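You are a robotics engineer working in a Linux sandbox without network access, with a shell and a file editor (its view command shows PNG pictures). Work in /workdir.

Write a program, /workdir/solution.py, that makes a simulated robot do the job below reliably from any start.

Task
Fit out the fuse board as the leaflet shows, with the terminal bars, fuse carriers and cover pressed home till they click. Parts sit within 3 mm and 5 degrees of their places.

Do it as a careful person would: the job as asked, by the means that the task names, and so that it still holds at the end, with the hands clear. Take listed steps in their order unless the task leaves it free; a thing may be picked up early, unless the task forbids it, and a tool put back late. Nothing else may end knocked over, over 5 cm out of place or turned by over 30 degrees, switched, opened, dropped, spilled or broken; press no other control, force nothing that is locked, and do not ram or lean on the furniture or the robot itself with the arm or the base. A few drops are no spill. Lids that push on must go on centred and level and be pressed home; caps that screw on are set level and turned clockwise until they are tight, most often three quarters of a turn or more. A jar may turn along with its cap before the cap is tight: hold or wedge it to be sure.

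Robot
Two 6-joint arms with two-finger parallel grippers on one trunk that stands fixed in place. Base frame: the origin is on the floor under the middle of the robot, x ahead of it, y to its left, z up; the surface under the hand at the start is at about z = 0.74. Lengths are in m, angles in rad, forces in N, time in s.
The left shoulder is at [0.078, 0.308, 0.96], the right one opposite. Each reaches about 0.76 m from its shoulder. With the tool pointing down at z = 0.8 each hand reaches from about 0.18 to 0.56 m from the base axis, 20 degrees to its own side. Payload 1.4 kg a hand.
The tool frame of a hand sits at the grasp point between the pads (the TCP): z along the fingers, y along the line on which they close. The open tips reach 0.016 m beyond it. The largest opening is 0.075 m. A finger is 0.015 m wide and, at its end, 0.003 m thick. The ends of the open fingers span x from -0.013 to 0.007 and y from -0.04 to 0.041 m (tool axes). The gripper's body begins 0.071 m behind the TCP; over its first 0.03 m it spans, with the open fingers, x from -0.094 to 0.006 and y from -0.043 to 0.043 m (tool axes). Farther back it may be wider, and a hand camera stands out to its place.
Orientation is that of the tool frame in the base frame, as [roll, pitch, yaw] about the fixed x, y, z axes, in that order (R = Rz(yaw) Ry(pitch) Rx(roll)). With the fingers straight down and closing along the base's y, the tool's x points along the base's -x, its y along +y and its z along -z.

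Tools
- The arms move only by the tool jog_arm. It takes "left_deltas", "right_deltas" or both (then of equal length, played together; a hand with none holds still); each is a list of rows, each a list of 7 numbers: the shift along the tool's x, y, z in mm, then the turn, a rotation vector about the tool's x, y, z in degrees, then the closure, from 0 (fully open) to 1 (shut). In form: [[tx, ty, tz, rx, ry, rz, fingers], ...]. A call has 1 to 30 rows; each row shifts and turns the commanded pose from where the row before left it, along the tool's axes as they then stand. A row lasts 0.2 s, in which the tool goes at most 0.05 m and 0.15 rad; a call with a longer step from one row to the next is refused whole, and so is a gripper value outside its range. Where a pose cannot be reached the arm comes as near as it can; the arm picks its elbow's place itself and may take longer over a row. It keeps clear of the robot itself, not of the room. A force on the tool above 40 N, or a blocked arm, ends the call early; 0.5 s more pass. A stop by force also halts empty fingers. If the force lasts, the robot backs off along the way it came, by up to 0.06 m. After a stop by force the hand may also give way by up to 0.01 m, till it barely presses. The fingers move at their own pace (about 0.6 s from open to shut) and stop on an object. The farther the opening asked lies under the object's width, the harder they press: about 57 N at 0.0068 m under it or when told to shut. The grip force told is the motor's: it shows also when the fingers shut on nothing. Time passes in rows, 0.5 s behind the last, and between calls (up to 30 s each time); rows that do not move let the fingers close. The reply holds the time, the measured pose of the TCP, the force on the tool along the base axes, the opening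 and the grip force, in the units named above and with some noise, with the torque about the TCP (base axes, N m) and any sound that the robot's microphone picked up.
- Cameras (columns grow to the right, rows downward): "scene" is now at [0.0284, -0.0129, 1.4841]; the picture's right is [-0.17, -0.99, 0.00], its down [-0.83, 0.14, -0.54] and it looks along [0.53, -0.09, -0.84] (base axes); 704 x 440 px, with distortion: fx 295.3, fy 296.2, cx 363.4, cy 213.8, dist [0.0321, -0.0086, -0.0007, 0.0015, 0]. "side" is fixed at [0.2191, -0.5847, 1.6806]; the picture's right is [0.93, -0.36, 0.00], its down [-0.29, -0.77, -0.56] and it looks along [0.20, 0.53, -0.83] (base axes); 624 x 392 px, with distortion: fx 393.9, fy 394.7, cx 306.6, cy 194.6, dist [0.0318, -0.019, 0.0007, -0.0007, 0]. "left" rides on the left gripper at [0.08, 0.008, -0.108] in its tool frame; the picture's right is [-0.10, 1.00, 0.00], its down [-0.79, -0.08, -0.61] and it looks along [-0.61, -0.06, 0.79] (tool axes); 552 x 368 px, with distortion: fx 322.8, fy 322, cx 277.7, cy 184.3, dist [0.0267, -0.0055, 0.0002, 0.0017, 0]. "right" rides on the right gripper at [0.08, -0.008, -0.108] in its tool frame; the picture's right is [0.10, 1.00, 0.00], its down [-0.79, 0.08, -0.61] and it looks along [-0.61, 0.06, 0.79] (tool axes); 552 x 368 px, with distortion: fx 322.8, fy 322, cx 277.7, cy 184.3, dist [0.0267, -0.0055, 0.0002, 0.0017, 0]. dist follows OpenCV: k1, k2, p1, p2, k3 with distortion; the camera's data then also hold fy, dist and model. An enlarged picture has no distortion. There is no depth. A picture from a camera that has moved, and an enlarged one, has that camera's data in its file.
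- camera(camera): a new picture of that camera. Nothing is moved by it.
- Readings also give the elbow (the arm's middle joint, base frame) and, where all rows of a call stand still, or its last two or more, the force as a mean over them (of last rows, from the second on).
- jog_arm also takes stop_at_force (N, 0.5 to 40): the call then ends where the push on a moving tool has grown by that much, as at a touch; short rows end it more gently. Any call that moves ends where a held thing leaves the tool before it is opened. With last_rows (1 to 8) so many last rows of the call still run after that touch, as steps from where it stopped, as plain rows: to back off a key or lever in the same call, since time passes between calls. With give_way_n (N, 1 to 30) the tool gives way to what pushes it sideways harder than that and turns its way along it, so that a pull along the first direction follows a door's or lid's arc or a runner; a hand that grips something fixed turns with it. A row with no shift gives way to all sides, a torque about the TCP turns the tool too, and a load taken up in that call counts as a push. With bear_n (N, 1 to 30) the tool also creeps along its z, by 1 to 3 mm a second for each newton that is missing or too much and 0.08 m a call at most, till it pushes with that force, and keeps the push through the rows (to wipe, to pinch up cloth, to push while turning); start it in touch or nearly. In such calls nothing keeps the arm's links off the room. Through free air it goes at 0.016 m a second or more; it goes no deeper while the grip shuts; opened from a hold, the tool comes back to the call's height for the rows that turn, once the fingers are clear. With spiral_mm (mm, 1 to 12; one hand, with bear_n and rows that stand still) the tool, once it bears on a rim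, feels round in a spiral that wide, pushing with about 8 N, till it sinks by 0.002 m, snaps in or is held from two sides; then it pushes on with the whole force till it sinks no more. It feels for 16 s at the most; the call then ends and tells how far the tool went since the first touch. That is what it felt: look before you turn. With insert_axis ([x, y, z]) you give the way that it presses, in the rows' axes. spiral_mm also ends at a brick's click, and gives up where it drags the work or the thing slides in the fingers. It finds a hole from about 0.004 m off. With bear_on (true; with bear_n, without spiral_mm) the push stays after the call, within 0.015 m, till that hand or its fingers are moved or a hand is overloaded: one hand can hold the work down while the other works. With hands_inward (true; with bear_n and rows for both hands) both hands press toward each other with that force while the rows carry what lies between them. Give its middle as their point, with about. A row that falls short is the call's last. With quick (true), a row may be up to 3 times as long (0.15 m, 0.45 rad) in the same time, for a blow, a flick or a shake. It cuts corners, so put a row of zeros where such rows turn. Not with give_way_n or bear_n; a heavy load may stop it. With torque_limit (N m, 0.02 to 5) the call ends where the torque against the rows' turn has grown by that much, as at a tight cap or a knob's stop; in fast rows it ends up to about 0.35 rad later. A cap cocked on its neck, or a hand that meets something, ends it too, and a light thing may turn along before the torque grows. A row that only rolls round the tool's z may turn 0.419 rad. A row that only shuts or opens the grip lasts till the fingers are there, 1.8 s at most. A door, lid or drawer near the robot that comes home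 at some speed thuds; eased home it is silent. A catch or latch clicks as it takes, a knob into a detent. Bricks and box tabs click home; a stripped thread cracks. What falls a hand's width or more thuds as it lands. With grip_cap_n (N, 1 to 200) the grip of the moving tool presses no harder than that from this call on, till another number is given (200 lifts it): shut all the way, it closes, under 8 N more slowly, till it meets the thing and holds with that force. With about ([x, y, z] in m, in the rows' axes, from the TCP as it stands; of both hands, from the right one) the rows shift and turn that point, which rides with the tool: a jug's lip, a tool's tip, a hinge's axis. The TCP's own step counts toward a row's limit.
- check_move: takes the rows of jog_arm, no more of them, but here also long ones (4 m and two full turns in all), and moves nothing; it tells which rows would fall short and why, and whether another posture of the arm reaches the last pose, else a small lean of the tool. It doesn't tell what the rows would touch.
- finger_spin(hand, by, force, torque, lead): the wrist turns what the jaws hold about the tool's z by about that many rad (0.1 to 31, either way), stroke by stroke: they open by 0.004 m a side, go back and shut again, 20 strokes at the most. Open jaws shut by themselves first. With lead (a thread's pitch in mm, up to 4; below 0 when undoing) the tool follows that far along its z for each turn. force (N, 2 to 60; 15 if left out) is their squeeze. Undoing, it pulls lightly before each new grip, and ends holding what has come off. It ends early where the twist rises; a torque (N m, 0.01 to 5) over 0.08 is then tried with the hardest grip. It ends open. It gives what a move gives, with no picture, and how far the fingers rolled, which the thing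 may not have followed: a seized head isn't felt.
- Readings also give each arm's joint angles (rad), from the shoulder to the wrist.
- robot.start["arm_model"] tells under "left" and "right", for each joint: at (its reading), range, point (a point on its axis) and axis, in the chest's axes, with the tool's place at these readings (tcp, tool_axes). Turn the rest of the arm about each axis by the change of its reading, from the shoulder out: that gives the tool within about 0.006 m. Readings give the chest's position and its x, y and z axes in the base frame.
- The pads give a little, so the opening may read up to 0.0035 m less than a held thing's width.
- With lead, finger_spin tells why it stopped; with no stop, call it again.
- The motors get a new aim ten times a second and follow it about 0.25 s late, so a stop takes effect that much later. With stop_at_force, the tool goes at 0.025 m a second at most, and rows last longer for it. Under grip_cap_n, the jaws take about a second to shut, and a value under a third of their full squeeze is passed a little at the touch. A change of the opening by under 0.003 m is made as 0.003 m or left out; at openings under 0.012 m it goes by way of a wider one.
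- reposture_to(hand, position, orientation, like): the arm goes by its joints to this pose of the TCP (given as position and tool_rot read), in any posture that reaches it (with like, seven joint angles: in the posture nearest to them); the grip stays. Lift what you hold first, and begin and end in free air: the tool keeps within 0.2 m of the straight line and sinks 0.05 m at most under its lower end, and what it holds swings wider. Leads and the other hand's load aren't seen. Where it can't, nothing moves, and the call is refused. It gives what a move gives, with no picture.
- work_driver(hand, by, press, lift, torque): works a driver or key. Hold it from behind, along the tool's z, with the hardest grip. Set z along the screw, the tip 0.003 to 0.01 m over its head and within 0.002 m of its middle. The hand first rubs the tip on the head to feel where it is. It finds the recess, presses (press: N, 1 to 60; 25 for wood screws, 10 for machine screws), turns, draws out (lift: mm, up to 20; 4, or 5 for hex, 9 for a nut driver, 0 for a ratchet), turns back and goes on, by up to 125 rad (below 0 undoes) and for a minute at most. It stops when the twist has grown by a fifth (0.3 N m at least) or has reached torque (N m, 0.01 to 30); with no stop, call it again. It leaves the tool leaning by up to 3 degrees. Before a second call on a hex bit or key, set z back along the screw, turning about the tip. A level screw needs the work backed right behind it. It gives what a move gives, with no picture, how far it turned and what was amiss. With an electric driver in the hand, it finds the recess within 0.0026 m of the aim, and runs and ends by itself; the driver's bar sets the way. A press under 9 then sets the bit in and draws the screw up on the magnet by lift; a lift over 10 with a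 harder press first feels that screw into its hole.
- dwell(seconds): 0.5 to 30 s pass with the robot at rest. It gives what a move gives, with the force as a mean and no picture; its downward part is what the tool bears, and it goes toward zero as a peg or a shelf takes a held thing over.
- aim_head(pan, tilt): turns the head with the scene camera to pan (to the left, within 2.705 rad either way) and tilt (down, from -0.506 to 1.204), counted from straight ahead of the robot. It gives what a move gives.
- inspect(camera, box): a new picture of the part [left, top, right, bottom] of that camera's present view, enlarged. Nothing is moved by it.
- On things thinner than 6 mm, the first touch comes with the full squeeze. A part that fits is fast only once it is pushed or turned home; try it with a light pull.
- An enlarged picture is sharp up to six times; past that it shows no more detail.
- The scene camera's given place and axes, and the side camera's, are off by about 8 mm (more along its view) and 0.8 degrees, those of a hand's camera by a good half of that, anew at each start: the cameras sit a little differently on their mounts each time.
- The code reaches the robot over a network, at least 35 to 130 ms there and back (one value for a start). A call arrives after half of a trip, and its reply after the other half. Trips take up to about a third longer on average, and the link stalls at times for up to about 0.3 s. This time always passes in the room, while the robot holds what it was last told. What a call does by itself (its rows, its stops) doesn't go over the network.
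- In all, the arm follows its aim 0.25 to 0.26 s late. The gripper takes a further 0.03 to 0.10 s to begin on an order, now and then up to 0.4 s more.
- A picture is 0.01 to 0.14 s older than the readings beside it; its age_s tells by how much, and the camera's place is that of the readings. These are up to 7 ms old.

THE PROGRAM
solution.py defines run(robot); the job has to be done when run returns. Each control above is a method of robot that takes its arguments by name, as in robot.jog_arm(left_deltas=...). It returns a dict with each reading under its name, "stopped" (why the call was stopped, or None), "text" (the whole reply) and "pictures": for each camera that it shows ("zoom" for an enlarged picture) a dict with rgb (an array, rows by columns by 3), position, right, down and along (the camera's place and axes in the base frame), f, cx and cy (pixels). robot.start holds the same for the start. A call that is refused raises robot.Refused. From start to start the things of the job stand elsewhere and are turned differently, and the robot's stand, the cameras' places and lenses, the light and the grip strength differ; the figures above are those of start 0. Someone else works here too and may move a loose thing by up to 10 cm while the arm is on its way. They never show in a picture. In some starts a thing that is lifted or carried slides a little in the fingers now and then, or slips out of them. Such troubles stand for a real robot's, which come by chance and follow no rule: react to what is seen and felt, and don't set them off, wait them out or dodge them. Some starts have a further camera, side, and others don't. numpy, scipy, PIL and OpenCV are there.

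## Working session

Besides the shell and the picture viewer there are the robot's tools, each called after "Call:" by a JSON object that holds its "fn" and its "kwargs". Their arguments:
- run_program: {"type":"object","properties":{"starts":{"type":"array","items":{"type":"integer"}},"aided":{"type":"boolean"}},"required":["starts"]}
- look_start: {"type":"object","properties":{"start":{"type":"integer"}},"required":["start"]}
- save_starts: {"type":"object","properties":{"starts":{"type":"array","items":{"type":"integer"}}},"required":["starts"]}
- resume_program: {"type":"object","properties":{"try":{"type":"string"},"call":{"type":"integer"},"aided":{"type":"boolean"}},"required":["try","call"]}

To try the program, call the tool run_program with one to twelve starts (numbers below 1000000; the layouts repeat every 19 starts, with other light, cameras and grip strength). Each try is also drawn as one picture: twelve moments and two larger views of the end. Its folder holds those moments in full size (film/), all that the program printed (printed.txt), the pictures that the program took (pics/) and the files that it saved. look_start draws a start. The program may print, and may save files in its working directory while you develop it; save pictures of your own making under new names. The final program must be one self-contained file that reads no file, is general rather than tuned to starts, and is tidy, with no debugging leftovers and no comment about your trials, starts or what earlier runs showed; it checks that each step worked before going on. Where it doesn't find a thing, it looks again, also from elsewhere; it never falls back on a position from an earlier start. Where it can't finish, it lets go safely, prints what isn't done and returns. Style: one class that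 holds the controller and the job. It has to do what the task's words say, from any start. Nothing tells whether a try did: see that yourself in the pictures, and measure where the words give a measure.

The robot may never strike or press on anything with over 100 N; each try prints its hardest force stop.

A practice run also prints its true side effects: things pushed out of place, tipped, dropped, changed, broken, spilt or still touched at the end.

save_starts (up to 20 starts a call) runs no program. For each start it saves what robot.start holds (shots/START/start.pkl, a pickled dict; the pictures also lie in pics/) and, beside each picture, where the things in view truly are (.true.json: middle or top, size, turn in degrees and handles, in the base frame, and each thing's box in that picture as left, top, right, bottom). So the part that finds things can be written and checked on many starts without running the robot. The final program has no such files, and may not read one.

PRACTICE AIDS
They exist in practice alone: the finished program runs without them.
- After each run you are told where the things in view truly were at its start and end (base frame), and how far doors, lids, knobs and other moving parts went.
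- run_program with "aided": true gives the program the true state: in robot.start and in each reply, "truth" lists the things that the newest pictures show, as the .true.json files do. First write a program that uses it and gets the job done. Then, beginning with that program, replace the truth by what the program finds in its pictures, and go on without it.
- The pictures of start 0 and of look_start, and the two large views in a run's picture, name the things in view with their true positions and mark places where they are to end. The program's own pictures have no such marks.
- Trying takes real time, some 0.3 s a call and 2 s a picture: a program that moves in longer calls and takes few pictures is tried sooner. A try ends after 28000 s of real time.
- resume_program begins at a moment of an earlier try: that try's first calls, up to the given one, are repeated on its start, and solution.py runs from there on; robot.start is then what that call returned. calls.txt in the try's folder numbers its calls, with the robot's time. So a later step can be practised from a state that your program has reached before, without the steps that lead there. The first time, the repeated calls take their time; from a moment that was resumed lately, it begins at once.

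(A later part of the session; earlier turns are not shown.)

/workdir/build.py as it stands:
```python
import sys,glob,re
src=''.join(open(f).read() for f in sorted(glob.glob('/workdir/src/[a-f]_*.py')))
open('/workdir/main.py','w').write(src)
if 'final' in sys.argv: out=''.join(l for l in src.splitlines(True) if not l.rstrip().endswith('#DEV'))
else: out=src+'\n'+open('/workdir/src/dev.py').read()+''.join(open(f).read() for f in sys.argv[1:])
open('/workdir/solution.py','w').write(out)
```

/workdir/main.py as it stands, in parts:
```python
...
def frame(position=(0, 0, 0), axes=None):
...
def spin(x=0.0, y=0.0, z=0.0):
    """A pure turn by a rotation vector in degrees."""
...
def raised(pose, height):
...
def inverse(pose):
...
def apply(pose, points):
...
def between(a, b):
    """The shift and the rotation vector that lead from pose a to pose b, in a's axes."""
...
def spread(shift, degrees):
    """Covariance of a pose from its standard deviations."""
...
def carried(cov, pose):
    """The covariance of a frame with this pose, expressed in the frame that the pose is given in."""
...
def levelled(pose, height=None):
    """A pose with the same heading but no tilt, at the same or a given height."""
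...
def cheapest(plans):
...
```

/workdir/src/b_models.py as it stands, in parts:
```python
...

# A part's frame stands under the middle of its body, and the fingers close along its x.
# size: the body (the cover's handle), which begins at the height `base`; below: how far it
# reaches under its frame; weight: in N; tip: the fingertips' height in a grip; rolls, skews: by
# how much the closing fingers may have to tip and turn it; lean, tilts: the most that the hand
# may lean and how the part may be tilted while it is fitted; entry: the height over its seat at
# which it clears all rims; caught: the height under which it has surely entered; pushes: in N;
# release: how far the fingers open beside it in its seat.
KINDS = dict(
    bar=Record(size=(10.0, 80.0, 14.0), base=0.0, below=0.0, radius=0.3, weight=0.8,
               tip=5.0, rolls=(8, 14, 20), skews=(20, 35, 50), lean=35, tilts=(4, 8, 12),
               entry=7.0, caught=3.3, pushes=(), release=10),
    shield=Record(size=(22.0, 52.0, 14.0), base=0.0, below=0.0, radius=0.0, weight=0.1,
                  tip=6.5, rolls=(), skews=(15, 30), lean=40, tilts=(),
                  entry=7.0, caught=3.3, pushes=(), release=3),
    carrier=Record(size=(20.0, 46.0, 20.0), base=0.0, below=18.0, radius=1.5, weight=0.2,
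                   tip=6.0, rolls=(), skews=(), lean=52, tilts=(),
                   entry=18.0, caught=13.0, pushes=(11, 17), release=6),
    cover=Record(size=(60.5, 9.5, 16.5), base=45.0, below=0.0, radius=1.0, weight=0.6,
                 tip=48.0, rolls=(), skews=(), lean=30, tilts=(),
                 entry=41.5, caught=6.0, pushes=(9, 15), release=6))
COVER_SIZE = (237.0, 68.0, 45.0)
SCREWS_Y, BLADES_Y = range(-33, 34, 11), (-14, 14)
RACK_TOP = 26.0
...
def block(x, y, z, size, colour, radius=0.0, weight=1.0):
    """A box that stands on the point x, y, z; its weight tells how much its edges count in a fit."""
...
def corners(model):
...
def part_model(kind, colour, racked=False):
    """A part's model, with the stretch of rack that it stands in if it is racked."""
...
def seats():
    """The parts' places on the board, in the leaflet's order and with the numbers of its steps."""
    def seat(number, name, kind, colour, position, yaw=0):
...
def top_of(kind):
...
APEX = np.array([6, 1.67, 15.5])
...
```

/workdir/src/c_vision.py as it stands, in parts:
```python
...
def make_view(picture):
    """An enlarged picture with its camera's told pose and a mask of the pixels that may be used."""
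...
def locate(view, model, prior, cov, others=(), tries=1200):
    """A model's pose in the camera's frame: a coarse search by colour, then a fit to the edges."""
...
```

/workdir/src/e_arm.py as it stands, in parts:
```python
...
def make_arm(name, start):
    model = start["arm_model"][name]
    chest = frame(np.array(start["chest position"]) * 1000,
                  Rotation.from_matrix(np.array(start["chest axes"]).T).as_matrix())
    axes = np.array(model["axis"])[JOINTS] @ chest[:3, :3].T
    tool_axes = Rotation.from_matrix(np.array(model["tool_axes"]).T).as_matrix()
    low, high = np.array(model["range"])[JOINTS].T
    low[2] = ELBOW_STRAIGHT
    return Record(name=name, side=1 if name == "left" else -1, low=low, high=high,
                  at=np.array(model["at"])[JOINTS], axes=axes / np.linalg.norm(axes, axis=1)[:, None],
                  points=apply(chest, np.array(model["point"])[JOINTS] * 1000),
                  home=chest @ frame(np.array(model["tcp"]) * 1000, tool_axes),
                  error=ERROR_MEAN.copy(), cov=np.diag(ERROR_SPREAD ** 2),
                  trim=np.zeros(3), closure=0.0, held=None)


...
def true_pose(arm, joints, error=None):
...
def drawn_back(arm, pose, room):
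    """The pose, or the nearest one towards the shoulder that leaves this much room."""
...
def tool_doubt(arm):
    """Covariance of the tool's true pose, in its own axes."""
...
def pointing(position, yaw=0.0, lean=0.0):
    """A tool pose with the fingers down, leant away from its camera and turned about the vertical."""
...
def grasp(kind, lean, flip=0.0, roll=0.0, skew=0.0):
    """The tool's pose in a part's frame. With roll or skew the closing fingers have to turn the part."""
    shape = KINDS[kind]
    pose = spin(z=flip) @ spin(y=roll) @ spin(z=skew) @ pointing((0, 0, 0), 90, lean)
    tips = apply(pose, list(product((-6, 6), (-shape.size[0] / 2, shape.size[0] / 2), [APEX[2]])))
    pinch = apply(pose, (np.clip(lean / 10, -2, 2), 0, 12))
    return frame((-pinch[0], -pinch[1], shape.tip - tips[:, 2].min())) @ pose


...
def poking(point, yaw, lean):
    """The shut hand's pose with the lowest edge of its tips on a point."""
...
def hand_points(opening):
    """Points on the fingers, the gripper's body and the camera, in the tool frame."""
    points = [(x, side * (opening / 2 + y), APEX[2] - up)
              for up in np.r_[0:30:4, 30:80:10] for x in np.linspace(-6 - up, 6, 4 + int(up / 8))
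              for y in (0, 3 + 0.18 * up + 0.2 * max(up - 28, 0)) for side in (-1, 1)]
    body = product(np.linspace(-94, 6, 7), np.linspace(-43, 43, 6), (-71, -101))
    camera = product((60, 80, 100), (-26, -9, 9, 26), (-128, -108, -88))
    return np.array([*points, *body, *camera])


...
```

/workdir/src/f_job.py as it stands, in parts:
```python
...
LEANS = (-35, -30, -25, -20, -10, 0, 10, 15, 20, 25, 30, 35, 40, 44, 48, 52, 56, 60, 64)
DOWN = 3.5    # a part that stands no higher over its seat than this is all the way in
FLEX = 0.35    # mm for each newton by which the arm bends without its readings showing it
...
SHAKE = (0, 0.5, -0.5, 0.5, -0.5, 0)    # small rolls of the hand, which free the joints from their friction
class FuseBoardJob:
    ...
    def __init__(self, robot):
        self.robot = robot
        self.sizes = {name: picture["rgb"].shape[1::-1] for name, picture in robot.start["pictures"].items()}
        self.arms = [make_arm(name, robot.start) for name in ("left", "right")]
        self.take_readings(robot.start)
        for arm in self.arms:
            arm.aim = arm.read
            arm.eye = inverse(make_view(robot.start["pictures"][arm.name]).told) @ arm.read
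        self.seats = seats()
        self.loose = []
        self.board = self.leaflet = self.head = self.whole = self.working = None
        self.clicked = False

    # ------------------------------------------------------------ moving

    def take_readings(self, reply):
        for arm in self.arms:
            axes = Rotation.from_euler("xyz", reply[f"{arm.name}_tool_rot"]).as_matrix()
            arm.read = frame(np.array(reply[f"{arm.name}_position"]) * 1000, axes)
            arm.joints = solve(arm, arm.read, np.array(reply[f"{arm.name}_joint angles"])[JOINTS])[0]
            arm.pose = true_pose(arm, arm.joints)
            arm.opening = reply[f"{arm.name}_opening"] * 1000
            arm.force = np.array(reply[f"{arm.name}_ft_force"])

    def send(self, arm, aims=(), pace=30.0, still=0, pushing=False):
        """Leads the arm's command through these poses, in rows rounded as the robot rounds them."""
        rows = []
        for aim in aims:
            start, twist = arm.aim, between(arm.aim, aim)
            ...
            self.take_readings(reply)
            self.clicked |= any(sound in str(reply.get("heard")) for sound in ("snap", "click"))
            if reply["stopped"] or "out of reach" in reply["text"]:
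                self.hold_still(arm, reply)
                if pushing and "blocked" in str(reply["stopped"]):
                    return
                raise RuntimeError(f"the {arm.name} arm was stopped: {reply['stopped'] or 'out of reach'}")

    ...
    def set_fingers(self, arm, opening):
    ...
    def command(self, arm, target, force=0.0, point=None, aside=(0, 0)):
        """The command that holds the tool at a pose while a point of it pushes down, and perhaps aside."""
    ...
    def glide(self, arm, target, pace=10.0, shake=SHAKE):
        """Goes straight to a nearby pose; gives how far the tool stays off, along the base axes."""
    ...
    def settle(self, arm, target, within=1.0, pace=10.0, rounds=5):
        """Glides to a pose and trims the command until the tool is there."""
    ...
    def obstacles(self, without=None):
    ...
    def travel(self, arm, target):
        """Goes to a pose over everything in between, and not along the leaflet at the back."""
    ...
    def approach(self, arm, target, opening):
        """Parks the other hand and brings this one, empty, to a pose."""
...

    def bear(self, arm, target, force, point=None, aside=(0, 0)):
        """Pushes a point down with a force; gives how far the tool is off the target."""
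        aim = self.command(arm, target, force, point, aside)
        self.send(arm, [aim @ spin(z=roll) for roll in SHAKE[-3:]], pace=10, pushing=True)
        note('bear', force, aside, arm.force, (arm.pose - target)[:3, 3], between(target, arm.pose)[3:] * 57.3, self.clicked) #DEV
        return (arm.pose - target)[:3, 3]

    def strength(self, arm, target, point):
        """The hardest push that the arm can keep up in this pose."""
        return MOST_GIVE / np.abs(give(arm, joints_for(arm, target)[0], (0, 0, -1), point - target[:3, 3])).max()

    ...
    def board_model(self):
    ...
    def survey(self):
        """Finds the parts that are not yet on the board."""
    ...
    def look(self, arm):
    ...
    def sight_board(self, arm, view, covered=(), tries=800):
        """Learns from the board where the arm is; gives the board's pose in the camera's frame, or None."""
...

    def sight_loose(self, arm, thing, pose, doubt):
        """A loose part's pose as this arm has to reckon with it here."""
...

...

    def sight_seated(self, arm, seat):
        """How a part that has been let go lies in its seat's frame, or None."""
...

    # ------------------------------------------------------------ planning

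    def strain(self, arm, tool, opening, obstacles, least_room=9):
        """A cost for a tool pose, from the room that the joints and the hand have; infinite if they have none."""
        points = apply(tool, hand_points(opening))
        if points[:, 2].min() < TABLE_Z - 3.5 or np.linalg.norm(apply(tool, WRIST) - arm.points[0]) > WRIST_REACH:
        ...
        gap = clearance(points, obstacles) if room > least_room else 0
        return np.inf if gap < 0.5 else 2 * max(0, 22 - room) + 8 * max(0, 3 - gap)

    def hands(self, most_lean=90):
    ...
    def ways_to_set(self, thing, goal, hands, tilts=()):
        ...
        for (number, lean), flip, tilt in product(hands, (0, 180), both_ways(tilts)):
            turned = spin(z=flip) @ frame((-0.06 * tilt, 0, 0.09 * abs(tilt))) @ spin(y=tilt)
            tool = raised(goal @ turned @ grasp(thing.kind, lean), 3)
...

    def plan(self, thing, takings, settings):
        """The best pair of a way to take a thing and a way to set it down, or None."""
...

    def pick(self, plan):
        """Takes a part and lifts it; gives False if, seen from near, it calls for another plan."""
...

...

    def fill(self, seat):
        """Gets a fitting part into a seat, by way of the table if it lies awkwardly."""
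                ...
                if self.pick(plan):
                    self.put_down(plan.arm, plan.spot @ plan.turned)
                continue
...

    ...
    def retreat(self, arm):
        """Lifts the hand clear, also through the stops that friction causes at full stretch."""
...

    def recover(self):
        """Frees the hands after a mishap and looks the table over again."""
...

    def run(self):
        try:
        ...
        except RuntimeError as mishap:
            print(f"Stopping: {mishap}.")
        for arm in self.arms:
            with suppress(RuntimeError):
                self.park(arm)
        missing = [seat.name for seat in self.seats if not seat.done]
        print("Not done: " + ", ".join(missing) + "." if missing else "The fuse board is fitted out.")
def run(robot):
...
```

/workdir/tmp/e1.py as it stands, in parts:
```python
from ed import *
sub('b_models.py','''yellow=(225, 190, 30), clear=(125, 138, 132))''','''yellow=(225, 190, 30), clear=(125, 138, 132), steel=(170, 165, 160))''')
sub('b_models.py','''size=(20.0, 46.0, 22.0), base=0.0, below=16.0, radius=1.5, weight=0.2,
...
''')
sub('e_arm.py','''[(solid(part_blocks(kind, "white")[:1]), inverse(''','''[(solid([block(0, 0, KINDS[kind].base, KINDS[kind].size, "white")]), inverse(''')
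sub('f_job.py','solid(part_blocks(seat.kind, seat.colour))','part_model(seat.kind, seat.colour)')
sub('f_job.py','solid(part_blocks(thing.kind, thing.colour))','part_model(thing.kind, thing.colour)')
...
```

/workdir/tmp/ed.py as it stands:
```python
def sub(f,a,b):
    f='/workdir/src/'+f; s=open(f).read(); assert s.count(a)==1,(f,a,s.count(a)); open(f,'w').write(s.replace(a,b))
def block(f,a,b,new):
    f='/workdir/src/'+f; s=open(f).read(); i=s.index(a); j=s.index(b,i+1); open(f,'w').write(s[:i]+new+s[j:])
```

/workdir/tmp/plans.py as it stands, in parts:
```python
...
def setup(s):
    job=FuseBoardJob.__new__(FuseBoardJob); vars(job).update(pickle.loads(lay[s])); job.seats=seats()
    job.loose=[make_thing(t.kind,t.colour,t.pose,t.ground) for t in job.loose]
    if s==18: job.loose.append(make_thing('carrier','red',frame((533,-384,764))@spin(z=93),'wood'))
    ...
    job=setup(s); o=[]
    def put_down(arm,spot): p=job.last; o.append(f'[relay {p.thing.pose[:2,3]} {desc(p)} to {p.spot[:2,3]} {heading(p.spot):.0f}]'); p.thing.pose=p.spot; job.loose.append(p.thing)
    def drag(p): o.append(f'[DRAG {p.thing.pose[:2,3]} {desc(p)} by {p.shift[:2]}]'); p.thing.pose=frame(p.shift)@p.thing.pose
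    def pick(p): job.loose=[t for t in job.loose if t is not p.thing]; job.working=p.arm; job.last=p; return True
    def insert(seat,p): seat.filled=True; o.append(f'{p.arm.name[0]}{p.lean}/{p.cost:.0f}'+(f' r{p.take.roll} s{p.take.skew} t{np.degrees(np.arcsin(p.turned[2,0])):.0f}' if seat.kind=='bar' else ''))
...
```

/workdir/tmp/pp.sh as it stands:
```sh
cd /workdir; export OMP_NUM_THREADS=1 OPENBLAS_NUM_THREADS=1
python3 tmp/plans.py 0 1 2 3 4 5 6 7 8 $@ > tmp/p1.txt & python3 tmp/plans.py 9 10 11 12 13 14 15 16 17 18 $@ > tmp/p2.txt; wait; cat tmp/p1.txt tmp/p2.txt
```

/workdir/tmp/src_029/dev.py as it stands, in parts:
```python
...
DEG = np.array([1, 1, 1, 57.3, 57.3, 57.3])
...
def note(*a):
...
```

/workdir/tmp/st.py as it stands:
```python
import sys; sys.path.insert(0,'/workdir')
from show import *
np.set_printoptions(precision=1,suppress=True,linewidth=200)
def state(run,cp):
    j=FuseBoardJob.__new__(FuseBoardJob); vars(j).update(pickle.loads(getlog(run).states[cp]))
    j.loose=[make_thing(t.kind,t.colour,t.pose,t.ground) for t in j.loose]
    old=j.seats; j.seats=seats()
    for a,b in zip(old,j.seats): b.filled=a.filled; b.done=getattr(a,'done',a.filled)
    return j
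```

```bash
cd /workdir; grep -h "heard" runs/02[4-9]*/notes.txt | sed 's/.*heard/heard/' | sort | uniq -c
cat > tmp/e30.py <<'EOF'
from ed import *
# ---- models
block('b_models.py','# A part\'s frame stands under','COVER_SIZE =','''# A part's frame stands under the middle of its body, and the fingers close along its x.
# size: the body (the cover's handle), which begins at the height `base`; below: how far it
# reaches under its frame; weight: in N; tip: the fingertips' height in a grip; rolls, skews: by
# how much the closing fingers may have to tip and turn it; lean, tilts: the most that the hand
# may lean and how the part may be tilted while it is fitted; entry: the height over its seat at
# which it clears all rims; caught: the height under which it has surely entered; firm: that
# under which it may be let go; pushes: in N, while it is held; release: how far the fingers open
# beside it in its seat; press: the height and the opening at which the fingertips press it home.
KINDS = dict(
    bar=Record(size=(10.0, 80.0, 14.0), base=0.0, below=0.0, radius=0.3, weight=0.8,
               tip=5.0, rolls=(8, 14, 20), skews=(20, 35, 50), lean=35, tilts=(4, 8, 12),
               entry=7.0, caught=5.3, firm=5.3, pushes=(), release=10, press=(14.5, 0)),
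    shield=Record(size=(22.0, 52.0, 14.0), base=0.0, below=0.0, radius=0.0, weight=0.1,
                  tip=6.5, rolls=(), skews=(15, 30), lean=40, tilts=(),
                  entry=7.0, caught=5.3, firm=5.3, pushes=(), release=3, press=(14, 0)),
    carrier=Record(size=(20.0, 46.0, 20.0), base=0.0, below=18.0, radius=1.5, weight=0.2,
                   tip=6.0, rolls=(), skews=(), lean=52, tilts=(),
                   entry=18.0, caught=14.0, firm=8.5, pushes=(11, 16), release=6, press=(20, 9)),
    cover=Record(size=(60.5, 9.5, 16.5), base=45.0, below=0.0, radius=1.0, weight=0.6,
                 tip=48.0, rolls=(), skews=(), lean=30, tilts=(),
                 entry=41.5, caught=8.0, firm=6.5, pushes=(9, 15), release=6, press=(45, 75)))
''')
# ---- arm
sub('e_arm.py','spin(z=flip) @ spin(y=roll) @ spin(z=skew) @','spin(z=flip + skew) @ spin(y=roll) @')
sub('e_arm.py','''    points = [(x, side * (opening / 2 + y), APEX[2] - up)
              for up in np.r_[0:30:4, 30:80:10] for x in np.linspace(-6 - up, 6, 4 + int(up / 8))
''','''    points = [(x, side * (opening / 2 + y), APEX[2] - up) for up in np.r_[0:30:4, 30:80:10]
              for x in np.linspace(-6 - up - 0.6 * max(up - 28, 0), 6, 4 + int(up / 8))
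''')
sub('e_arm.py','trim=np.zeros(3), closure=0.0, held=None)','trim=np.zeros(3), closure=0.0, held=None, goal=None, failures=[])')
# ---- job
f='f_job.py'
block(f,'DOWN = 3.5','SHAKE =','''DOWN = 5.0    # a part that stands no higher over its seat than this is all the way in
FLEX = 0.45    # mm for each newton by which the arm bends without its readings showing it
AIMS = ((-0.6, 0), (-2.2, 0), (1.2, 0), (-0.6, 2), (-0.6, -2), (-4, 0), (3, 0),
        (-2.5, 2), (-2.5, -2), (1.2, 2), (1.2, -2), (-0.6, 0))    # where to try when a part lands on a rim
NUDGES = ((0, 0), (5, 0), (-5, 0), (0, 2.5), (0, -2.5))    # sideways forces that free a part hanging on an edge
PUSHES, SWAYS = (10, 15, 20, 25, 30), (0, 0.15, -0.15)    # forces that press a part home, and their sideways shares
''')
sub(f,'''        self.take_readings(robot.start)
        for arm in self.arms:
            arm.aim = arm.read
            arm.eye = inverse(make_view(robot.start["pictures"][arm.name]).told) @ arm.read
        self.seats = seats()
        self.loose = []
        self.board = self.leaflet = self.head = self.whole = self.working = None
        self.clicked = False
''','''        self.seats, self.loose = seats(), []
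        self.board = self.leaflet = self.head = self.whole = self.working = self.pressed = None
        self.take_readings(robot.start)
        for arm in self.arms:
            arm.aim = arm.read
            arm.eye = inverse(make_view(robot.start["pictures"][arm.name]).told) @ arm.read
''')
sub(f,'''    def take_readings(self, reply):
''','''    def take_readings(self, reply):
        if self.pressed is not None and any(sound in str(reply.get("heard")) for sound in ("snap", "click")):
            self.pressed.filled = self.pressed.done = True
''')
sub(f,'''            self.clicked |= any(sound in str(reply.get("heard")) for sound in ("snap", "click"))
''','')
sub(f,'''                if pushing and "blocked" in str(reply["stopped"]):
''','''                if pushing and reply["stopped"]:
''')
block(f,'    def bear(self','    def strength(','''    def bear(self, arm, target, force, point=None, aside=(0, 0)):
        """Pushes a point down with a force; gives how far the tool is off the target."""
        aim = self.command(arm, target, force, point, aside)
        self.send(arm, [aim @ spin(z=roll) for roll in SHAKE[-3:]], pace=10, pushing=True)
        miss = (arm.pose - target)[:3, 3] + (0, 0, FLEX * force * np.array_equal(arm.aim.round(), arm.aim.round()))
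        note('bear', force, np.array(aside, float), arm.force, miss, between(target, arm.pose)[3:] * 57.3, self.pressed and self.pressed.done) #DEV
        return miss

'''.replace(" * np.array_equal(arm.aim.round(), arm.aim.round())",""))
block(f,'    def sight_loose(','    def sight_seated(','''    def sight_loose(self, arm, thing, closely=None):
        """A loose part's pose as this arm has to reckon with it here; closely: its pose in the last sighting."""
        view, camera = self.look(arm), arm.eye @ inverse(arm.pose)
        others = [(model, camera @ place) for model, place in self.obstacles(thing)
                  if np.linalg.norm((place - thing.pose)[:2, 3]) < 90 + 0.9 * model.span.max()]
        doubt = carried(tool_doubt(arm), inverse(thing.pose) @ arm.pose) + spread((3, 3, 1), (0.3, 0.3, 5))
        guesses = [] if closely is None else [(closely, spread(1.5, (0.4, 0.4, 2)))]
        for pose, cov in (*guesses, (thing.pose, doubt)):
            fit = locate(view, thing.model, camera @ pose, cov, others, tries=600)
            note('loose', fit.match, fit.quality, between(camera @ pose, fit.pose) * DEG) #DEV
            if fit.match > 0.5 and fit.quality > 0.45:
                pose = levelled(inverse(camera) @ fit.pose)
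                thing.pose = levelled(pose, thing.pose[2, 3])
                return pose
        raise RuntimeError(f"the {thing.colour} {thing.kind} is not where it was")

    def sight_held(self, arm, view):
        """Measures anew how the part lies in the hand, where it may have slid; tells whether it was made out."""
        held, fits = arm.held, []
        others = [(self.board_model(), arm.eye @ inverse(arm.pose) @ self.board)]
        for cov in (held.doubt, held.doubt + spread((0.3, 5, 4), (9, 1, 1))):
            fits.append(locate(view, held.model, arm.eye @ held.gripped, cov, others, tries=500))
            fit = fits[-1] #DEV
            note('held', fit.match, fit.quality, between(arm.eye @ held.gripped, fit.pose) * DEG) #DEV
            if fits[-1].quality > 0.75:
                break
        slid = fits[-1].quality > fits[0].quality + 0.2 and fits[-1].match > fits[0].match
        fit = fits[-1] if slid else fits[0]
        if fit.quality > 0.4:
            held.pose = inverse(arm.eye) @ fit.pose
            held.gripped = held.pose if slid else held.gripped
        return fit.quality > 0.4

''')
block(f,'    def sight_seated(','    # ------------------------------------------------------------ planning','''    def lies_flat(self, arm, seat):
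        """Tells whether a part that has been let go is seen to lie flat in its seat."""
        view, model = self.look(arm), part_model(seat.kind, seat.colour)
        place = arm.eye @ inverse(arm.pose) @ self.board @ seat.pose
        board = self.sight_board(arm, view, apply(raised(place, 2), corners(model)[::len(model.span)]))
        board = place @ inverse(seat.pose) if board is None else board
        fit = locate(view, model, board @ raised(seat.pose, 1), spread((0.8, 1, 2.5), (4, 3, 1)),
                     [(self.board_model(), board)], tries=500)
        off = between(board @ seat.pose, fit.pose)
        note('seated', fit.match, fit.quality, off * DEG) #DEV
        return fit.quality > 0.4 and np.linalg.norm(off[:3]) < 2.5 and np.linalg.norm(off[3:]) < np.radians(4)

''')
sub(f,'''        """A cost for a tool pose, from the room that the joints and the hand have; infinite if they have none."""
''','''        """A cost for a tool pose, from the room that joints and hand have and from mishaps at like poses."""
''')
sub(f,'''        return np.inf if gap < 0.5 else 2 * max(0, 22 - room) + 8 * max(0, 3 - gap)
''','''        shunned = sum(15 + 25 * (np.linalg.norm(between(pose, tool)[3:]) < 0.15)
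                      for pose in arm.failures if np.linalg.norm((pose - tool)[:3, 3]) < 30)
        return np.inf if gap < 0.5 else 2 * max(0, 22 - room) + 8 * max(0, 3 - gap) + shunned
''')
sub(f,'frame((-0.06 * tilt, 0, 0.09 * abs(tilt)))','frame((0, 0, 0.09 * abs(tilt)))')
block(f,'    def pick(self','    def fill(self','''    def holds(self, arm):
        return arm.held is not None and abs(arm.opening - KINDS[arm.held.thing.kind].size[0]) < 4

    def pick(self, plan):
        """Takes a part and lifts it; gives False if, seen from near, it calls for another plan."""
        arm, thing, take, shape = plan.arm, plan.thing, plan.take, KINDS[plan.thing.kind]
        over, arm.goal = top_of(thing.kind) - shape.tip + 9, thing.pose @ take.grip
        self.approach(arm, drawn_back(arm, raised(arm.goal, over + 16), 9), take.opening)
        pose = self.sight_loose(arm, thing)
        if self.strain(arm, pose @ take.grip, take.opening, [], 6) == np.inf:
            return False
        self.settle(arm, drawn_back(arm, raised(pose @ take.grip, over), 5), 2.0)
        target = self.sight_loose(arm, thing, pose) @ take.grip
        miss = self.settle(arm, target, 1.2, pace=3, rounds=4)
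        if miss[2] > 3.2:
            raise RuntimeError(f"the fingers do not get down beside the {thing.colour} {thing.kind}")
        self.set_fingers(arm, 0)
        note('gripped', miss, arm.opening) #DEV
        if abs(arm.opening - shape.size[0]) > 4:
            self.set_fingers(arm, max(take.opening, arm.opening + 6))
            raise RuntimeError(f"the fingers missed the {thing.colour} {thing.kind}")
        self.loose = [other for other in self.loose if other is not thing]
        held = inverse(grasp(thing.kind, plan.lean))
        held = held @ frame(-miss @ (target @ held)[:3, :3] * (0, 1, 1))
        doubt = spread((0.6, 1.5 + abs(take.skew) / 10, 1.5), (1.5 + take.roll ** 2 / 200, 1 + abs(take.roll) / 2, 1))
        arm.held = Record(thing=thing, pose=held, gripped=held, doubt=doubt, origin=arm.joints,
                          model=part_model(thing.kind, thing.colour))
        self.send(arm, [self.command(arm, drawn_back(arm, raised(arm.pose, shape.below + rise), 5))
                        for rise in (3, 8, 14, 22)], pace=5)
        if not self.holds(arm):
            raise RuntimeError(f"the {thing.colour} {thing.kind} has slipped out of the hand")
        self.sight_held(arm, self.look(arm))
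        return True

    def let_go(self, arm, target, slack):
        """Keeps the part lightly down on its place, opens the fingers a little and takes them straight up."""
        kind = arm.held.thing.kind
        with suppress(RuntimeError):
            self.send(arm, [self.command(arm, target, 1.2)], pace=15)
        note('eased', (arm.pose - target)[:3, 3]) #DEV
        arm.held = None
        self.set_fingers(arm, KINDS[kind].size[0] + slack)
        self.rise(arm, top_of(kind) - KINDS[kind].tip + 16, pace=4)

    def put_down(self, arm, goal):
        """Stands the held part on the table, or in the rack's slots, with the tool at this pose."""
        thing, below = arm.held.thing, KINDS[arm.held.thing.kind].below
        self.travel(arm, drawn_back(arm, raised(goal, below + 22), 9))
        for offset in AIMS:
            target = drawn_back(arm, frame((*offset, 0)) @ goal, 5)
            self.settle(arm, drawn_back(arm, raised(target, below + 8), 5), 1.0 if below else 3.0)
            self.glide(arm, target, pace=2)
            if self.bear(arm, target, 2)[2] < 9:
                break
        thing.pose = levelled(arm.pose @ arm.held.pose, thing.pose[2, 3])
        self.let_go(arm, target, 10)
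        self.loose.append(thing)

    def drag(self, plan):
        """Hooks a part from behind with the shut fingers and draws it along the table."""
        arm, thing = plan.arm, plan.thing
        arm.goal = thing.pose @ plan.grip
        self.approach(arm, drawn_back(arm, raised(arm.goal, 30), 11), 0)
        pose = self.sight_loose(arm, thing)
        if self.strain(arm, pose @ plan.grip, 0, [], 2.5) == np.inf:
            return
        self.settle(arm, raised(pose @ plan.grip, 14), 2.0)
        target = self.sight_loose(arm, thing, pose) @ plan.grip
        self.glide(arm, target, pace=3)
        note('hooked', (arm.pose - target)[:3, 3]) #DEV
        self.send(arm, [self.command(arm, frame(plan.shift * share) @ target, 1.5) for share in np.linspace(0, 1, 8)],
                  pace=6)
        note('dragged', (arm.pose - target)[:3, 3], arm.force) #DEV
        self.rise(arm, 30)
        thing.pose = frame(plan.shift) @ thing.pose
        self.sight_loose(arm, thing)

    def line_up(self, arm, place, height):
        """Holds the part true over a place; gives the tool's pose for the part at that place."""
        for count in range(4):
            self.settle(arm, raised(place @ inverse(arm.held.pose), height + (0 if count else 5)), 1.0 if count else 2.5)
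            view = self.look(arm)
            seen = self.sight_held(arm, view)
            board = self.sight_board(arm, view, apply(arm.eye @ arm.held.pose, corners(arm.held.model)))
            if seen and board is not None and count:
                note('off', (self.board @ inverse(board) @ arm.eye @ arm.held.pose - place)[:3, 3]) #DEV
                break
        target = place @ inverse(arm.held.pose)
        if np.linalg.norm((arm.pose - target)[:2, 3]) > 1:
            self.settle(arm, raised(target, height))
        return target

    def press_in(self, arm, target, seat):
        """Lowers the held part into its seat and presses it down; the seat is filled if it goes in."""
        shape, self.pressed = KINDS[seat.kind], seat
        point = apply(target @ arm.held.pose, (0, 0, shape.base + shape.size[2] / 2))
        self.glide(arm, target, pace=2)
        height = self.bear(arm, target, 4, point)[2]
        if height > shape.caught:
            return
        for force, aside in product(shape.pushes, NUDGES):
            if height < DOWN or seat.done:
                break
            height = self.bear(arm, target, force, point, aside)[2]
        seat.filled = seat.done or height < shape.firm

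    def insert(self, seat, plan):
        """Fits the held part into its seat, trying all round the aim if it lands on a rim."""
        arm, shape, place = plan.arm, KINDS[seat.kind], self.board @ seat.pose @ plan.turned
        target = arm.goal = place @ inverse(arm.held.pose)
        for offset in AIMS:
            try:
                if np.linalg.norm((arm.pose - target)[:2, 3]) > 20:
                    self.travel(arm, raised(target, shape.entry + 16))
                target = self.line_up(arm, frame((*offset, 0)) @ place, shape.entry + 6)
                self.press_in(arm, target, seat)
            except RuntimeError as mishap:
                note('mishap', mishap) #DEV
                print(f"{seat.name}: {mishap}")
                if not seat.filled:
                    self.retreat(arm)
            if seat.filled or not self.holds(arm):
                break
        if not seat.filled:
            raise RuntimeError(f"the {seat.name} is not in")
        self.let_go(arm, target, shape.release)
        if seat.kind == "shield":
            seat.done = self.lies_flat(arm, seat)
        else: self.lies_flat(arm, seat) #DEV

    def push_home(self, seat):
        """Presses a part that lies in its seat with the fingertips, rocking it until it clicks."""
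        place, (height, opening) = self.board @ seat.pose, KINDS[seat.kind].press
        point, plans = apply(place, (0, 0, height)), []
        for arm, yaw, lean in product(self.arms, (-30, -15, 0, 15, 30), range(0, 50, 5)):
            target = poking(point, yaw, lean)
            strain = self.strain(arm, raised(target, 4), opening, self.obstacles())
            plans.append(Record(arm=arm, target=target, cost=0.3 * strain + 0.03 * abs(yaw)
                                + 4 * (arm is not self.working) - self.strength(arm, target, point)))
        arm, target = cheapest(plans).arm, cheapest(plans).target
        note('== push', seat.name, arm.name, between(pointing(point), target)[3:] * 57.3, self.strength(arm, target, point)) #DEV
        arm.goal = target
        self.approach(arm, raised(target, 28), opening)
        self.sight_board(arm, self.look(arm))
        self.settle(arm, raised(target, 14), 1.2)
        self.pressed = seat
        self.glide(arm, target, pace=3)
        for force, sway in ((4, 0), *product(PUSHES, SWAYS)):
            miss = self.bear(arm, target, force, point, sway * force * place[:2, 0])
            seat.done |= seat.kind == "shield" and miss[2] < DOWN
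            if seat.done or np.linalg.norm(miss[:2]) > 4 + 0.2 * force or not -8 < miss[2] < 13:
                break
        self.send(arm, [self.command(arm, target)], pace=15, pushing=True)
        self.rise(arm, 25)
        self.lies_flat(arm, seat) #DEV
        if not seat.done:
            raise RuntimeError(f"the {seat.name} does not click")

''')
sub(f,'self.put_down(plan.arm, plan.spot @ plan.turned)','self.put_down(plan.arm, plan.spot @ plan.turned @ inverse(plan.arm.held.pose))')
block(f,'    def recover(self','    def run(self','''    def free_hand(self):
        """After a mishap: lifts the working hand clear and puts what it holds back where that came from."""
        arm, self.pressed = self.working, None
        if arm is not None:
            self.retreat(arm)
            if self.holds(arm):
                self.put_down(arm, true_pose(arm, arm.held.origin))
            arm.held = None

    def persist(self, seat, task, state):
        """Works on a seat until it is in this state, looking the table over again after each mishap."""
        for arm in self.arms:
            arm.failures = []
        for attempt in range(7):
            try:
                if attempt:
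                    self.free_hand()
                    self.survey()
                if not getattr(seat, state):
                    task(seat)
                self.pressed = None
                return
            except RuntimeError as mishap:
                note('MISHAP', mishap) #DEV
                print(f"{seat.name}: {mishap}")
                if self.working is not None:
                    self.working.failures.append(self.working.goal)
        raise RuntimeError(f"the {seat.name} could not be fitted")

''')
sub(f,'''            print(f"Stopping: {mishap}.")
''','''            print(f"Stopping: {mishap}.")
            for _ in range(3):
                with suppress(RuntimeError):
                    self.free_hand()
''')
EOF
cd tmp && python3 e30.py && cd .. && python3 build.py && python3 -c "import main" && grep -n "clicked\|find_again" src/*.py
```

```text
     36 heard: snap
      1 heard: snap / stopped in row 18 (right hand): the arm was blocked; the commanded pose is now the measured one
      1 heard: snap / stopped in row 20 (right hand): the arm was blocked; the commanded pose is now the measured one
      1 heard: snap / stopped in row 21 (right hand): the arm was blocked; the commanded pose is now the measured one
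      1 heard: snap / stopped in row 5 (left hand): the force on the tool passed its limit at 44 N (the readings are from after the stop); the commanded pose is now the measured one
      1 heard: snap / stopped in row 5 (left hand): the force on the tool passed its limit at 47 N (the readings are from after the stop); the commanded pose is now the measured one
```

```bash
cd /workdir; cat > tmp/e31.py <<'EOF'
from ed import *
f='f_job.py'
sub(f,'''        """Leads the arm's command through these poses, in rows rounded as the robot rounds them."""
''','''        """Leads the command through poses, in rows rounded as the robot rounds them; False if a push is stopped."""
''')
sub(f,'''                if pushing and reply["stopped"]:
                    return
                raise RuntimeError(f"the {arm.name} arm was stopped: {reply['stopped'] or 'out of reach'}")
''','''                if pushing and reply["stopped"]:
                    return False
                raise RuntimeError(f"the {arm.name} arm was stopped: {reply['stopped'] or 'out of reach'}")
        return True
''')
sub(f,'''        self.send(arm, [aim @ spin(z=roll) for roll in SHAKE[-3:]], pace=10, pushing=True)
        miss = (arm.pose - target)[:3, 3] + (0, 0, FLEX * force)
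''','''        kept_up = self.send(arm, [aim @ spin(z=roll) for roll in SHAKE[-3:]], pace=10, pushing=True)
        miss = (arm.pose - target)[:3, 3] + (0, 0, FLEX * force * kept_up)
''')
EOF
cd tmp && python3 e31.py && cd .. && python3 build.py
python3 - <<'EOF'
s=open('/workdir/tmp/plans.py').read()
s=s.replace("job.seats=seats()\n","job.seats=seats(); job.pressed=None\n    for a in job.arms: a.failures=[]; a.goal=None\n",1)
s=s.replace("def put_down(arm,spot): p=job.last;","def put_down(arm,spot): p=job.last;").replace("job.working=p.arm; job.last=p; return True","job.working=p.arm; job.last=p; p.arm.held=Record(pose=np.eye(4)); return True")
open('/workdir/tmp/plans.py','w').write(s)
EOF
time bash tmp/pp.sh bar
```

```text
0 [relay [ 642. -402.] r -10 r14 s0 room20 c90 to [ 405. -120.] 0] l20/36 r0 s0 t-12 r35/88 r-20 s-20 t12 t=13
1 [relay [ 634. -231.] r -10 r14 s0 room22 c78 to [360. -60.] -45] l-20/30 r0 s0 t4 [DRAG [ 774. -260.] r 0 r58 s0 room6 c700 by [-120.    1.]] r-30/88 r14 s-20 t-8 t=9
2 [relay [ 595. -272.] r 0 r14 s0 room29 c80 to [ 360. -120.] -90] l25/38 r0 s0 t-12 r35/91 r20 s0 t12 t=12
3 [relay [ 614. -252.] r 0 r8 s0 room24 c81 to [360. -60.] -45] l-30/47 r0 s0 t12 r30/40 r0 s0 t12 t=9
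4 [relay [ 682. -205.] r 25 r20 s0 room22 c101 to [ 405. -120.] -90] l30/40 r0 s0 t-12 r35/90 r-20 s-20 t12 t=12
5 [relay [ 609. -296.] r 25 r0 s0 room25 c60 to [ 405. -120.] -90] l35/32 r0 s0 t-4 r35/76 r-20 s0 t12 t=14
6 [relay [ 706. -378.] r 48 r20 s0 room20 c115 to [ 405. -120.] 0] l35/37 r0 s0 t-8 r35/107 r-20 s-35 t12 t=14
7 [relay [ 686. -211.] r 30 r20 s20 room23 c115 to [ 405. -120.] 0] l30/34 r0 s0 t-8 [relay [ 749. -360.] r 48 r20 s-50 room16 c169 to [405. -60.] 0] r30/30 r0 s0 t12 t=15
8 [relay [ 663. -260.] r 0 r20 s0 room22 c95 to [360. -60.] -45] l-20/40 r0 s0 t12 [DRAG [ 752. -274.] r 0 r50 s0 room28 c680 by [-75.   7.]] r35/89 r-20 s0 t12 t=11
9 [relay [ 648. -162.] r 40 r0 s-20 room25 c87 to [405. -60.] 0] l25/38 r0 s0 t-12 [relay [ 716. -341.] r 48 r0 s-50 room18 c131 to [ 360. -120.] -90] r35/33 r0 s0 t12 t=17
10 [relay [ 650. -311.] r 0 r20 s0 room29 c91 to [ 360. -120.] -90] l25/38 r0 s0 t-12 r30/70 r-20 s0 t12 t=10
11 [relay [ 551. -277.] r 10 r0 s0 room28 c58 to [ 405. -120.] 0] l25/39 r0 s0 t-12 r35/77 r8 s0 t12 t=12
12 [relay [ 568. -286.] r 0 r0 s0 room26 c57 to [360. -60.] -45] l-10/36 r0 s0 t12 r35/59 r8 s0 t12 t=7
13 [relay [ 588. -249.] r 0 r8 s0 room23 c66 to [ 405. -120.] 0] l30/34 r0 s0 t-8 r-30/52 r8 s0 t-8 t=10
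14 [relay [ 651. -232.] r 0 r20 s0 room22 c93 to [ 405. -120.] 0] l30/40 r0 s0 t-12 r35/69 r14 s0 t12 t=14
15 [relay [ 565. -288.] r 0 r0 s0 room25 c62 to [360. -60.] -45] l-20/40 r0 s0 t12 r35/73 r20 s0 t12 t=9
16 [relay [ 722. -251.] r 48 r0 s50 room18 c118 to [405. -60.] 0] l25/32 r0 s0 t-8 [DRAG [ 756. -354.] r 0 r58 s0 room13 c693 by [-87.  23.]] r35/84 r-14 s-20 t12 t=10
17 [relay [ 665. -257.] r -10 r20 s0 room14 c107 to [ 360. -120.] -45] l-10/33 r0 s0 t8 [relay [ 707. -358.] r 48 r14 s20 room19 c144 to [ 360. -120.] 0] r-25/49 r0 s0 t-12 t=15
18 [relay [ 682. -173.] r 44 r20 s0 room24 c107 to [ 360. -120.] -90] l25/38 r0 s0 t-12 [relay [ 704. -346.] r 48 r20 s20 room23 c142 to [ 360. -120.] -90] r35/44 r0 s0 t12 t=16
real	2m1.119s
user	3m46.563s
sys	0m0.092s
```

```bash
cd /workdir; time bash tmp/pp.sh shield carrier cover; cat tmp/surv2.py
```

```text
0 l10/12 l15/19 l15/20 l20/21 l25/24 l30/26 l35/29 l40/31 r52/40 r48/37 r40/28 r35/24 r30/22 r25/19 r20/19 r20/17 [relay [750. 300.] l 60 r0 s0 room31 c66 to [470. 300.] 45] l25/10 t=4
1 l10/12 l10/16 l15/19 l15/19 l35/39 l25/24 l30/26 l35/29 r52/39 r48/37 r40/28 r35/24 r30/22 r25/19 r25/19 r20/17 l30/22 t=3
2 l10/14 l15/19 l20/21 l20/21 l25/24 l30/26 l35/29 l40/31 r52/47 r48/37 r40/33 r35/26 r35/24 r30/22 r25/19 r20/17 [relay [668. 345.] l 40 r0 s0 room25 c53 to [470. 360.] -90] l25/10 t=4
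3 l15/15 l20/21 l25/24 l25/24 l30/26 l35/29 l40/31 l40/50 r52/34 r44/34 r40/28 r35/24 r30/22 r25/19 r20/17 r15/14 [relay [738. 318.] l 60 r0 s0 room31 c65 to [360. 120.] -90] l30/12 t=4
4 l15/15 l15/19 l20/21 l20/24 l25/24 l30/26 l40/32 l40/44 r52/36 r48/37 r40/28 r35/24 r30/22 r25/19 r25/19 r20/17 [relay [793. 253.] l 64 r0 s0 room10 c93 to [470. 300.] 45] l25/10 t=4
5 l10/12 l10/16 l15/19 l15/19 l20/21 l25/24 l30/26 l35/29 r52/34 r48/37 r40/28 r35/24 r30/22 r25/19 r20/18 r20/17 l30/27 t=3
6 l10/13 l15/19 l20/21 l20/21 l25/24 l30/26 l35/29 l40/31 r52/39 r48/37 r40/28 r35/24 r30/22 r25/20 r25/19 r20/17 [relay [719. 298.] l 52 r0 s0 room23 c61 to [470. 300.] 45] l25/10 t=4
7 l10/12 l15/19 l15/19 l20/21 l25/24 l30/26 l30/29 l40/31 r52/34 r44/34 r40/28 r30/24 r25/21 r25/19 r20/17 r15/14 l30/22 t=3
8 l15/15 l20/21 l20/21 l25/24 l30/26 l30/28 l35/30 r25/34 r52/24 r44/35 r40/28 r35/24 r30/22 r25/19 r20/17 r15/16 [relay [648. 352.] l 35 r0 s0 room26 c53 to [470. 360.] -90] l30/12 t=4
9 l15/15 l15/19 l20/21 l20/21 l25/24 l30/26 l35/29 l40/31 r52/34 r44/34 r40/28 r35/24 r30/22 r25/19 r20/17 r20/17 [relay [682. 306.] l 44 r0 s0 room37 c56 to [470. 300.] 45] l25/10 t=4
10 l15/15 l15/19 l20/21 l20/21 l25/24 l30/26 l35/29 l40/48 r52/55 r44/34 r40/28 r35/24 r30/22 r25/19 r20/17 r15/14 [relay [670. 364.] l 40 r0 s0 room34 c52 to [360. 120.] -90] l25/10 t=4
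11 l15/15 l15/19 l20/21 l20/23 l25/24 l30/26 l35/29 l40/31 r52/52 r48/37 r44/34 r40/28 r35/24 r30/22 r25/19 r20/17 [relay [669. 264.] l 40 r0 s0 room40 c54 to [470. 240.] 0] l25/10 t=4
12 l15/15 l35/29 l20/21 l20/21 l35/29 l30/26 l35/29 l40/31 r52/63 r48/37 r40/28 r35/24 r30/22 r25/19 r25/19 r20/17 [relay [750. 318.] l 60 r0 s0 room26 c66 to [470. 300.] 45] l25/10 t=4
13 l10/12 l15/19 l15/19 l20/21 l25/24 l30/26 l35/29 l40/31 r52/40 r48/37 r40/28 r35/24 r30/22 r25/19 r20/17 r20/17 [relay [676. 312.] l 40 r0 s0 room24 c54 to [470. 300.] 0] l25/10 t=4
14 l15/15 l15/21 l20/21 l25/24 l30/26 l30/26 l35/29 l40/34 r52/37 r48/37 r40/28 r35/24 r30/22 r25/19 r20/17 r20/17 [relay [709. 282.] l 56 r0 s0 room32 c65 to [470. 300.] 45] l30/12 t=4
15 l15/15 l20/21 l20/21 l25/24 l30/26 l30/28 l35/29 l40/34 r52/63 r48/37 r40/28 r35/24 r30/22 r25/19 r20/18 r20/17 [relay [708. 301.] l 52 r0 s0 room26 c63 to [470. 300.] 45] l30/12 t=4
16 l10/12 l10/16 l15/19 l20/21 l20/21 l25/24 l30/26 l35/29 r52/38 r48/37 r40/28 r35/24 r30/22 r25/19 r25/19 r20/17 [relay [676. 352.] l 35 r0 s0 room25 c49 to [470. 360.] -90] l20/8 t=4
17 l10/12 l15/19 l15/19 l20/21 l40/32 l30/26 l35/29 l40/31 r52/51 r48/37 r44/34 r40/28 r35/24 r30/22 r25/19 r20/17 [relay [665. 344.] l 35 r0 s0 room22 c53 to [470. 360.] -90] l25/10 t=4
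18 l10/12 l15/19 l15/19 l20/21 l25/24 l30/26 l35/29 l40/31 r52/40 r48/37 r40/28 r35/24 r30/22 r25/20 r25/19 r20/17 l30/45 t=3
import sys; sys.path.insert(0,'/workdir/tmp')
from st import *
import main,glob
main.note=lambda *a:None
def chart(run,k=0):
    L=getlog(run); n=[int(l.split()[0]) for l in L.lines if ' survey ' in l][k]
    j=state(run,min(L.states)); return table_map([make_view(load(picfile(run,c))) for c in (n-2,n-1,n)],j.head),j
if __name__=='__main__':
  for run in sys.argv[1:]:
    ch,j=chart(run); wanted=[(s.kind,s.colour) for s in j.seats]
    ts=find_parts(ch,wanted); miss=list(wanted)
    for t in ts: miss.remove((t.kind,t.colour))
    print(run,'missing',miss,'weakest',[(t.kind,t.colour,t.info) for t in sorted(ts,key=lambda t:t.score)[:2]],'best reject',[(t.kind,t.colour,t.info,t.pose[:2,3]) for t in sorted([t for t in ch.found if all(np.linalg.norm(t.spot-u.spot)>20 for u in ts)],key=lambda t:-t.score)[:2]])
    if miss:
        k,c=miss[0]; g='wood' if k=='carrier' else 'table'
        con=contrasts(ch,np.maximum(KINDS[k].size[:2],14),g); print([(p[:2],y) for p,y,v in spots(ch,con,c,g,6)])
        cv2.imwrite('tmp/a.png',ch.views[2].rgb[...,::-1].astype(np.uint8))
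real	0m40.414s
user	1m11.961s
sys	0m0.390s
```

```bash
cd /workdir; export OMP_NUM_THREADS=1; (python3 tmp/surv2.py $(ls runs | grep ^027) > tmp/p1.txt & python3 tmp/surv2.py $(ls runs | grep ^028) > tmp/p2.txt; wait); cat tmp/p1.txt tmp/p2.txt | cut -c1-260
```

```text
027_start38 missing [] weakest [('bar', 'brass', (0.66, 0.94)), ('carrier', 'red', (0.72, 0.88))] best reject [('shield', 'white', (0.61, 0.64), array([739.2,  27.1])), ('shield', 'white', (0.53, 0.65), array([ 740.3, -260.2]))]
027_start39 missing [] weakest [('carrier', 'yellow', (0.69, 0.93)), ('bar', 'brass', (0.67, 0.98))] best reject [('shield', 'white', (0.61, 0.47), array([666.4, 278. ])), ('cover', 'brown', (0.52, 0.62), array([592.9,  87. ]))]
027_start40 missing [] weakest [('bar', 'brass', (0.6, 1.0)), ('bar', 'brass', (0.62, 1.0))] best reject [('shield', 'white', (0.6, 0.83), array([ 863.5, -137.1])), ('cover', 'brown', (0.72, 0.5), array([ 448.9, -599.2]))]
027_start41 missing [] weakest [('carrier', 'red', (0.69, 0.96)), ('bar', 'brass', (0.68, 1.0))] best reject [('shield', 'white', (0.78, 0.39), array([733.7, 244.4])), ('cover', 'brown', (0.69, 0.45), array([ 467.3, -602.4]))]
027_start42 missing [] weakest [('carrier', 'yellow', (0.69, 0.85)), ('shield', 'blue', (0.8, 0.64))] best reject [('shield', 'white', (0.72, 0.46), array([798.1, 174.1])), ('shield', 'white', (0.73, 0.42), array([803. , 203.2]))]
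027_start43 missing [] weakest [('carrier', 'red', (0.66, 0.93)), ('bar', 'brass', (0.66, 0.94))] best reject [('shield', 'white', (0.72, 0.46), array([686.5, 261.7])), ('cover', 'brown', (0.73, 0.41), array([ 441. , -603.9]))]
027_start44 missing [] weakest [('carrier', 'yellow', (0.7, 0.93)), ('bar', 'brass', (0.68, 0.98))] best reject [('cover', 'brown', (0.68, 0.47), array([532.1, 604.2])), ('shield', 'white', (0.59, 0.59), array([765. ,  10.1]))]
027_start45 missing [] weakest [('bar', 'brass', (0.65, 0.9)), ('bar', 'brass', (0.67, 0.93))] best reject [('cover', 'brown', (0.72, 0.43), array([396.5, 602. ])), ('shield', 'white', (0.6, 0.64), array([764.6,  -2.5]))]
027_start46 missing [] weakest [('carrier', 'red', (0.68, 0.92)), ('bar', 'brass', (0.67, 0.98))] best reject [('shield', 'white', (0.71, 0.46), array([653.5, 275.6])), ('shield', 'green', (0.51, 0.77), array([618.6, 262.2]))]
027_start47 missing [] weakest [('carrier', 'yellow', (0.69, 0.82)), ('carrier', 'red', (0.7, 0.96))] best reject [('shield', 'white', (0.64, 0.63), array([737.8,  32.7])), ('cover', 'brown', (0.52, 0.62), array([590.2,  85.8]))]
028_start48 missing [] weakest [('carrier', 'red', (0.69, 0.79)), ('carrier', 'green', (0.8, 0.67))] best reject [('shield', 'white', (0.74, 0.46), array([682.8, 287.6])), ('cover', 'brown', (0.7, 0.47), array([ 457. , -602.7]))]
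028_start49 missing [] weakest [('bar', 'brass', (0.7, 0.98)), ('carrier', 'white', (0.82, 0.73))] best reject [('shield', 'white', (0.72, 0.61), array([769.1, 187.5])), ('cover', 'brown', (0.67, 0.47), array([546. , 604.3]))]
028_start50 missing [] weakest [('carrier', 'yellow', (0.77, 0.79)), ('carrier', 'red', (0.69, 1.0))] best reject [('cover', 'brown', (0.69, 0.5), array([ 447.2, -602.3])), ('cover', 'brown', (0.7, 0.41), array([ 414.7, -602.3]))]
028_start51 missing [] weakest [('carrier', 'yellow', (0.71, 0.79)), ('carrier', 'red', (0.7, 0.93))] best reject [('cover', 'brown', (0.61, 0.62), array([579.8, -24.3])), ('shield', 'white', (0.66, 0.46), array([688.9, 233.9]))]
028_start52 missing [] weakest [('bar', 'brass', (0.57, 0.9)), ('bar', 'brass', (0.65, 1.0))] best reject [('cover', 'brown', (0.71, 0.47), array([ 447.5, -606.1])), ('cover', 'brown', (0.74, 0.42), array([ 422.5, -606.2]))]
028_start53 missing [] weakest [('carrier', 'yellow', (0.6, 1.0)), ('carrier', 'red', (0.71, 0.8))] best reject [('shield', 'green', (0.53, 0.75), array([659.4, 219.7])), ('shield', 'white', (0.62, 0.54), array([752.6,  38.4]))]
028_start54 missing [] weakest [('bar', 'brass', (0.62, 0.96)), ('shield', 'green', (0.74, 0.71))] best reject [('shield', 'white', (0.63, 0.58), array([747.4, 149.4])), ('shield', 'white', (0.59, 0.52), array([748.1, 119.6]))]
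028_start55 missing [] weakest [('carrier', 'white', (0.77, 0.76)), ('bar', 'brass', (0.68, 0.98))] best reject [('cover', 'brown', (0.52, 0.59), array([589.1, -28.3])), ('shield', 'green', (0.55, 0.47), array([658.5, 251.8]))]
028_start56 missing [] weakest [('bar', 'brass', (0.64, 0.98)), ('carrier', 'red', (0.68, 1.0))] best reject [('shield', 'white', (0.55, 0.61), array([ 751.6, -183.9])), ('cover', 'brown', (0.52, 0.59), array([590. , -30.9]))]
```

```bash
cd /workdir; python3 build.py; rm -rf tmp/src_031; cp -r src tmp/src_031
```

```text
(no output)
```

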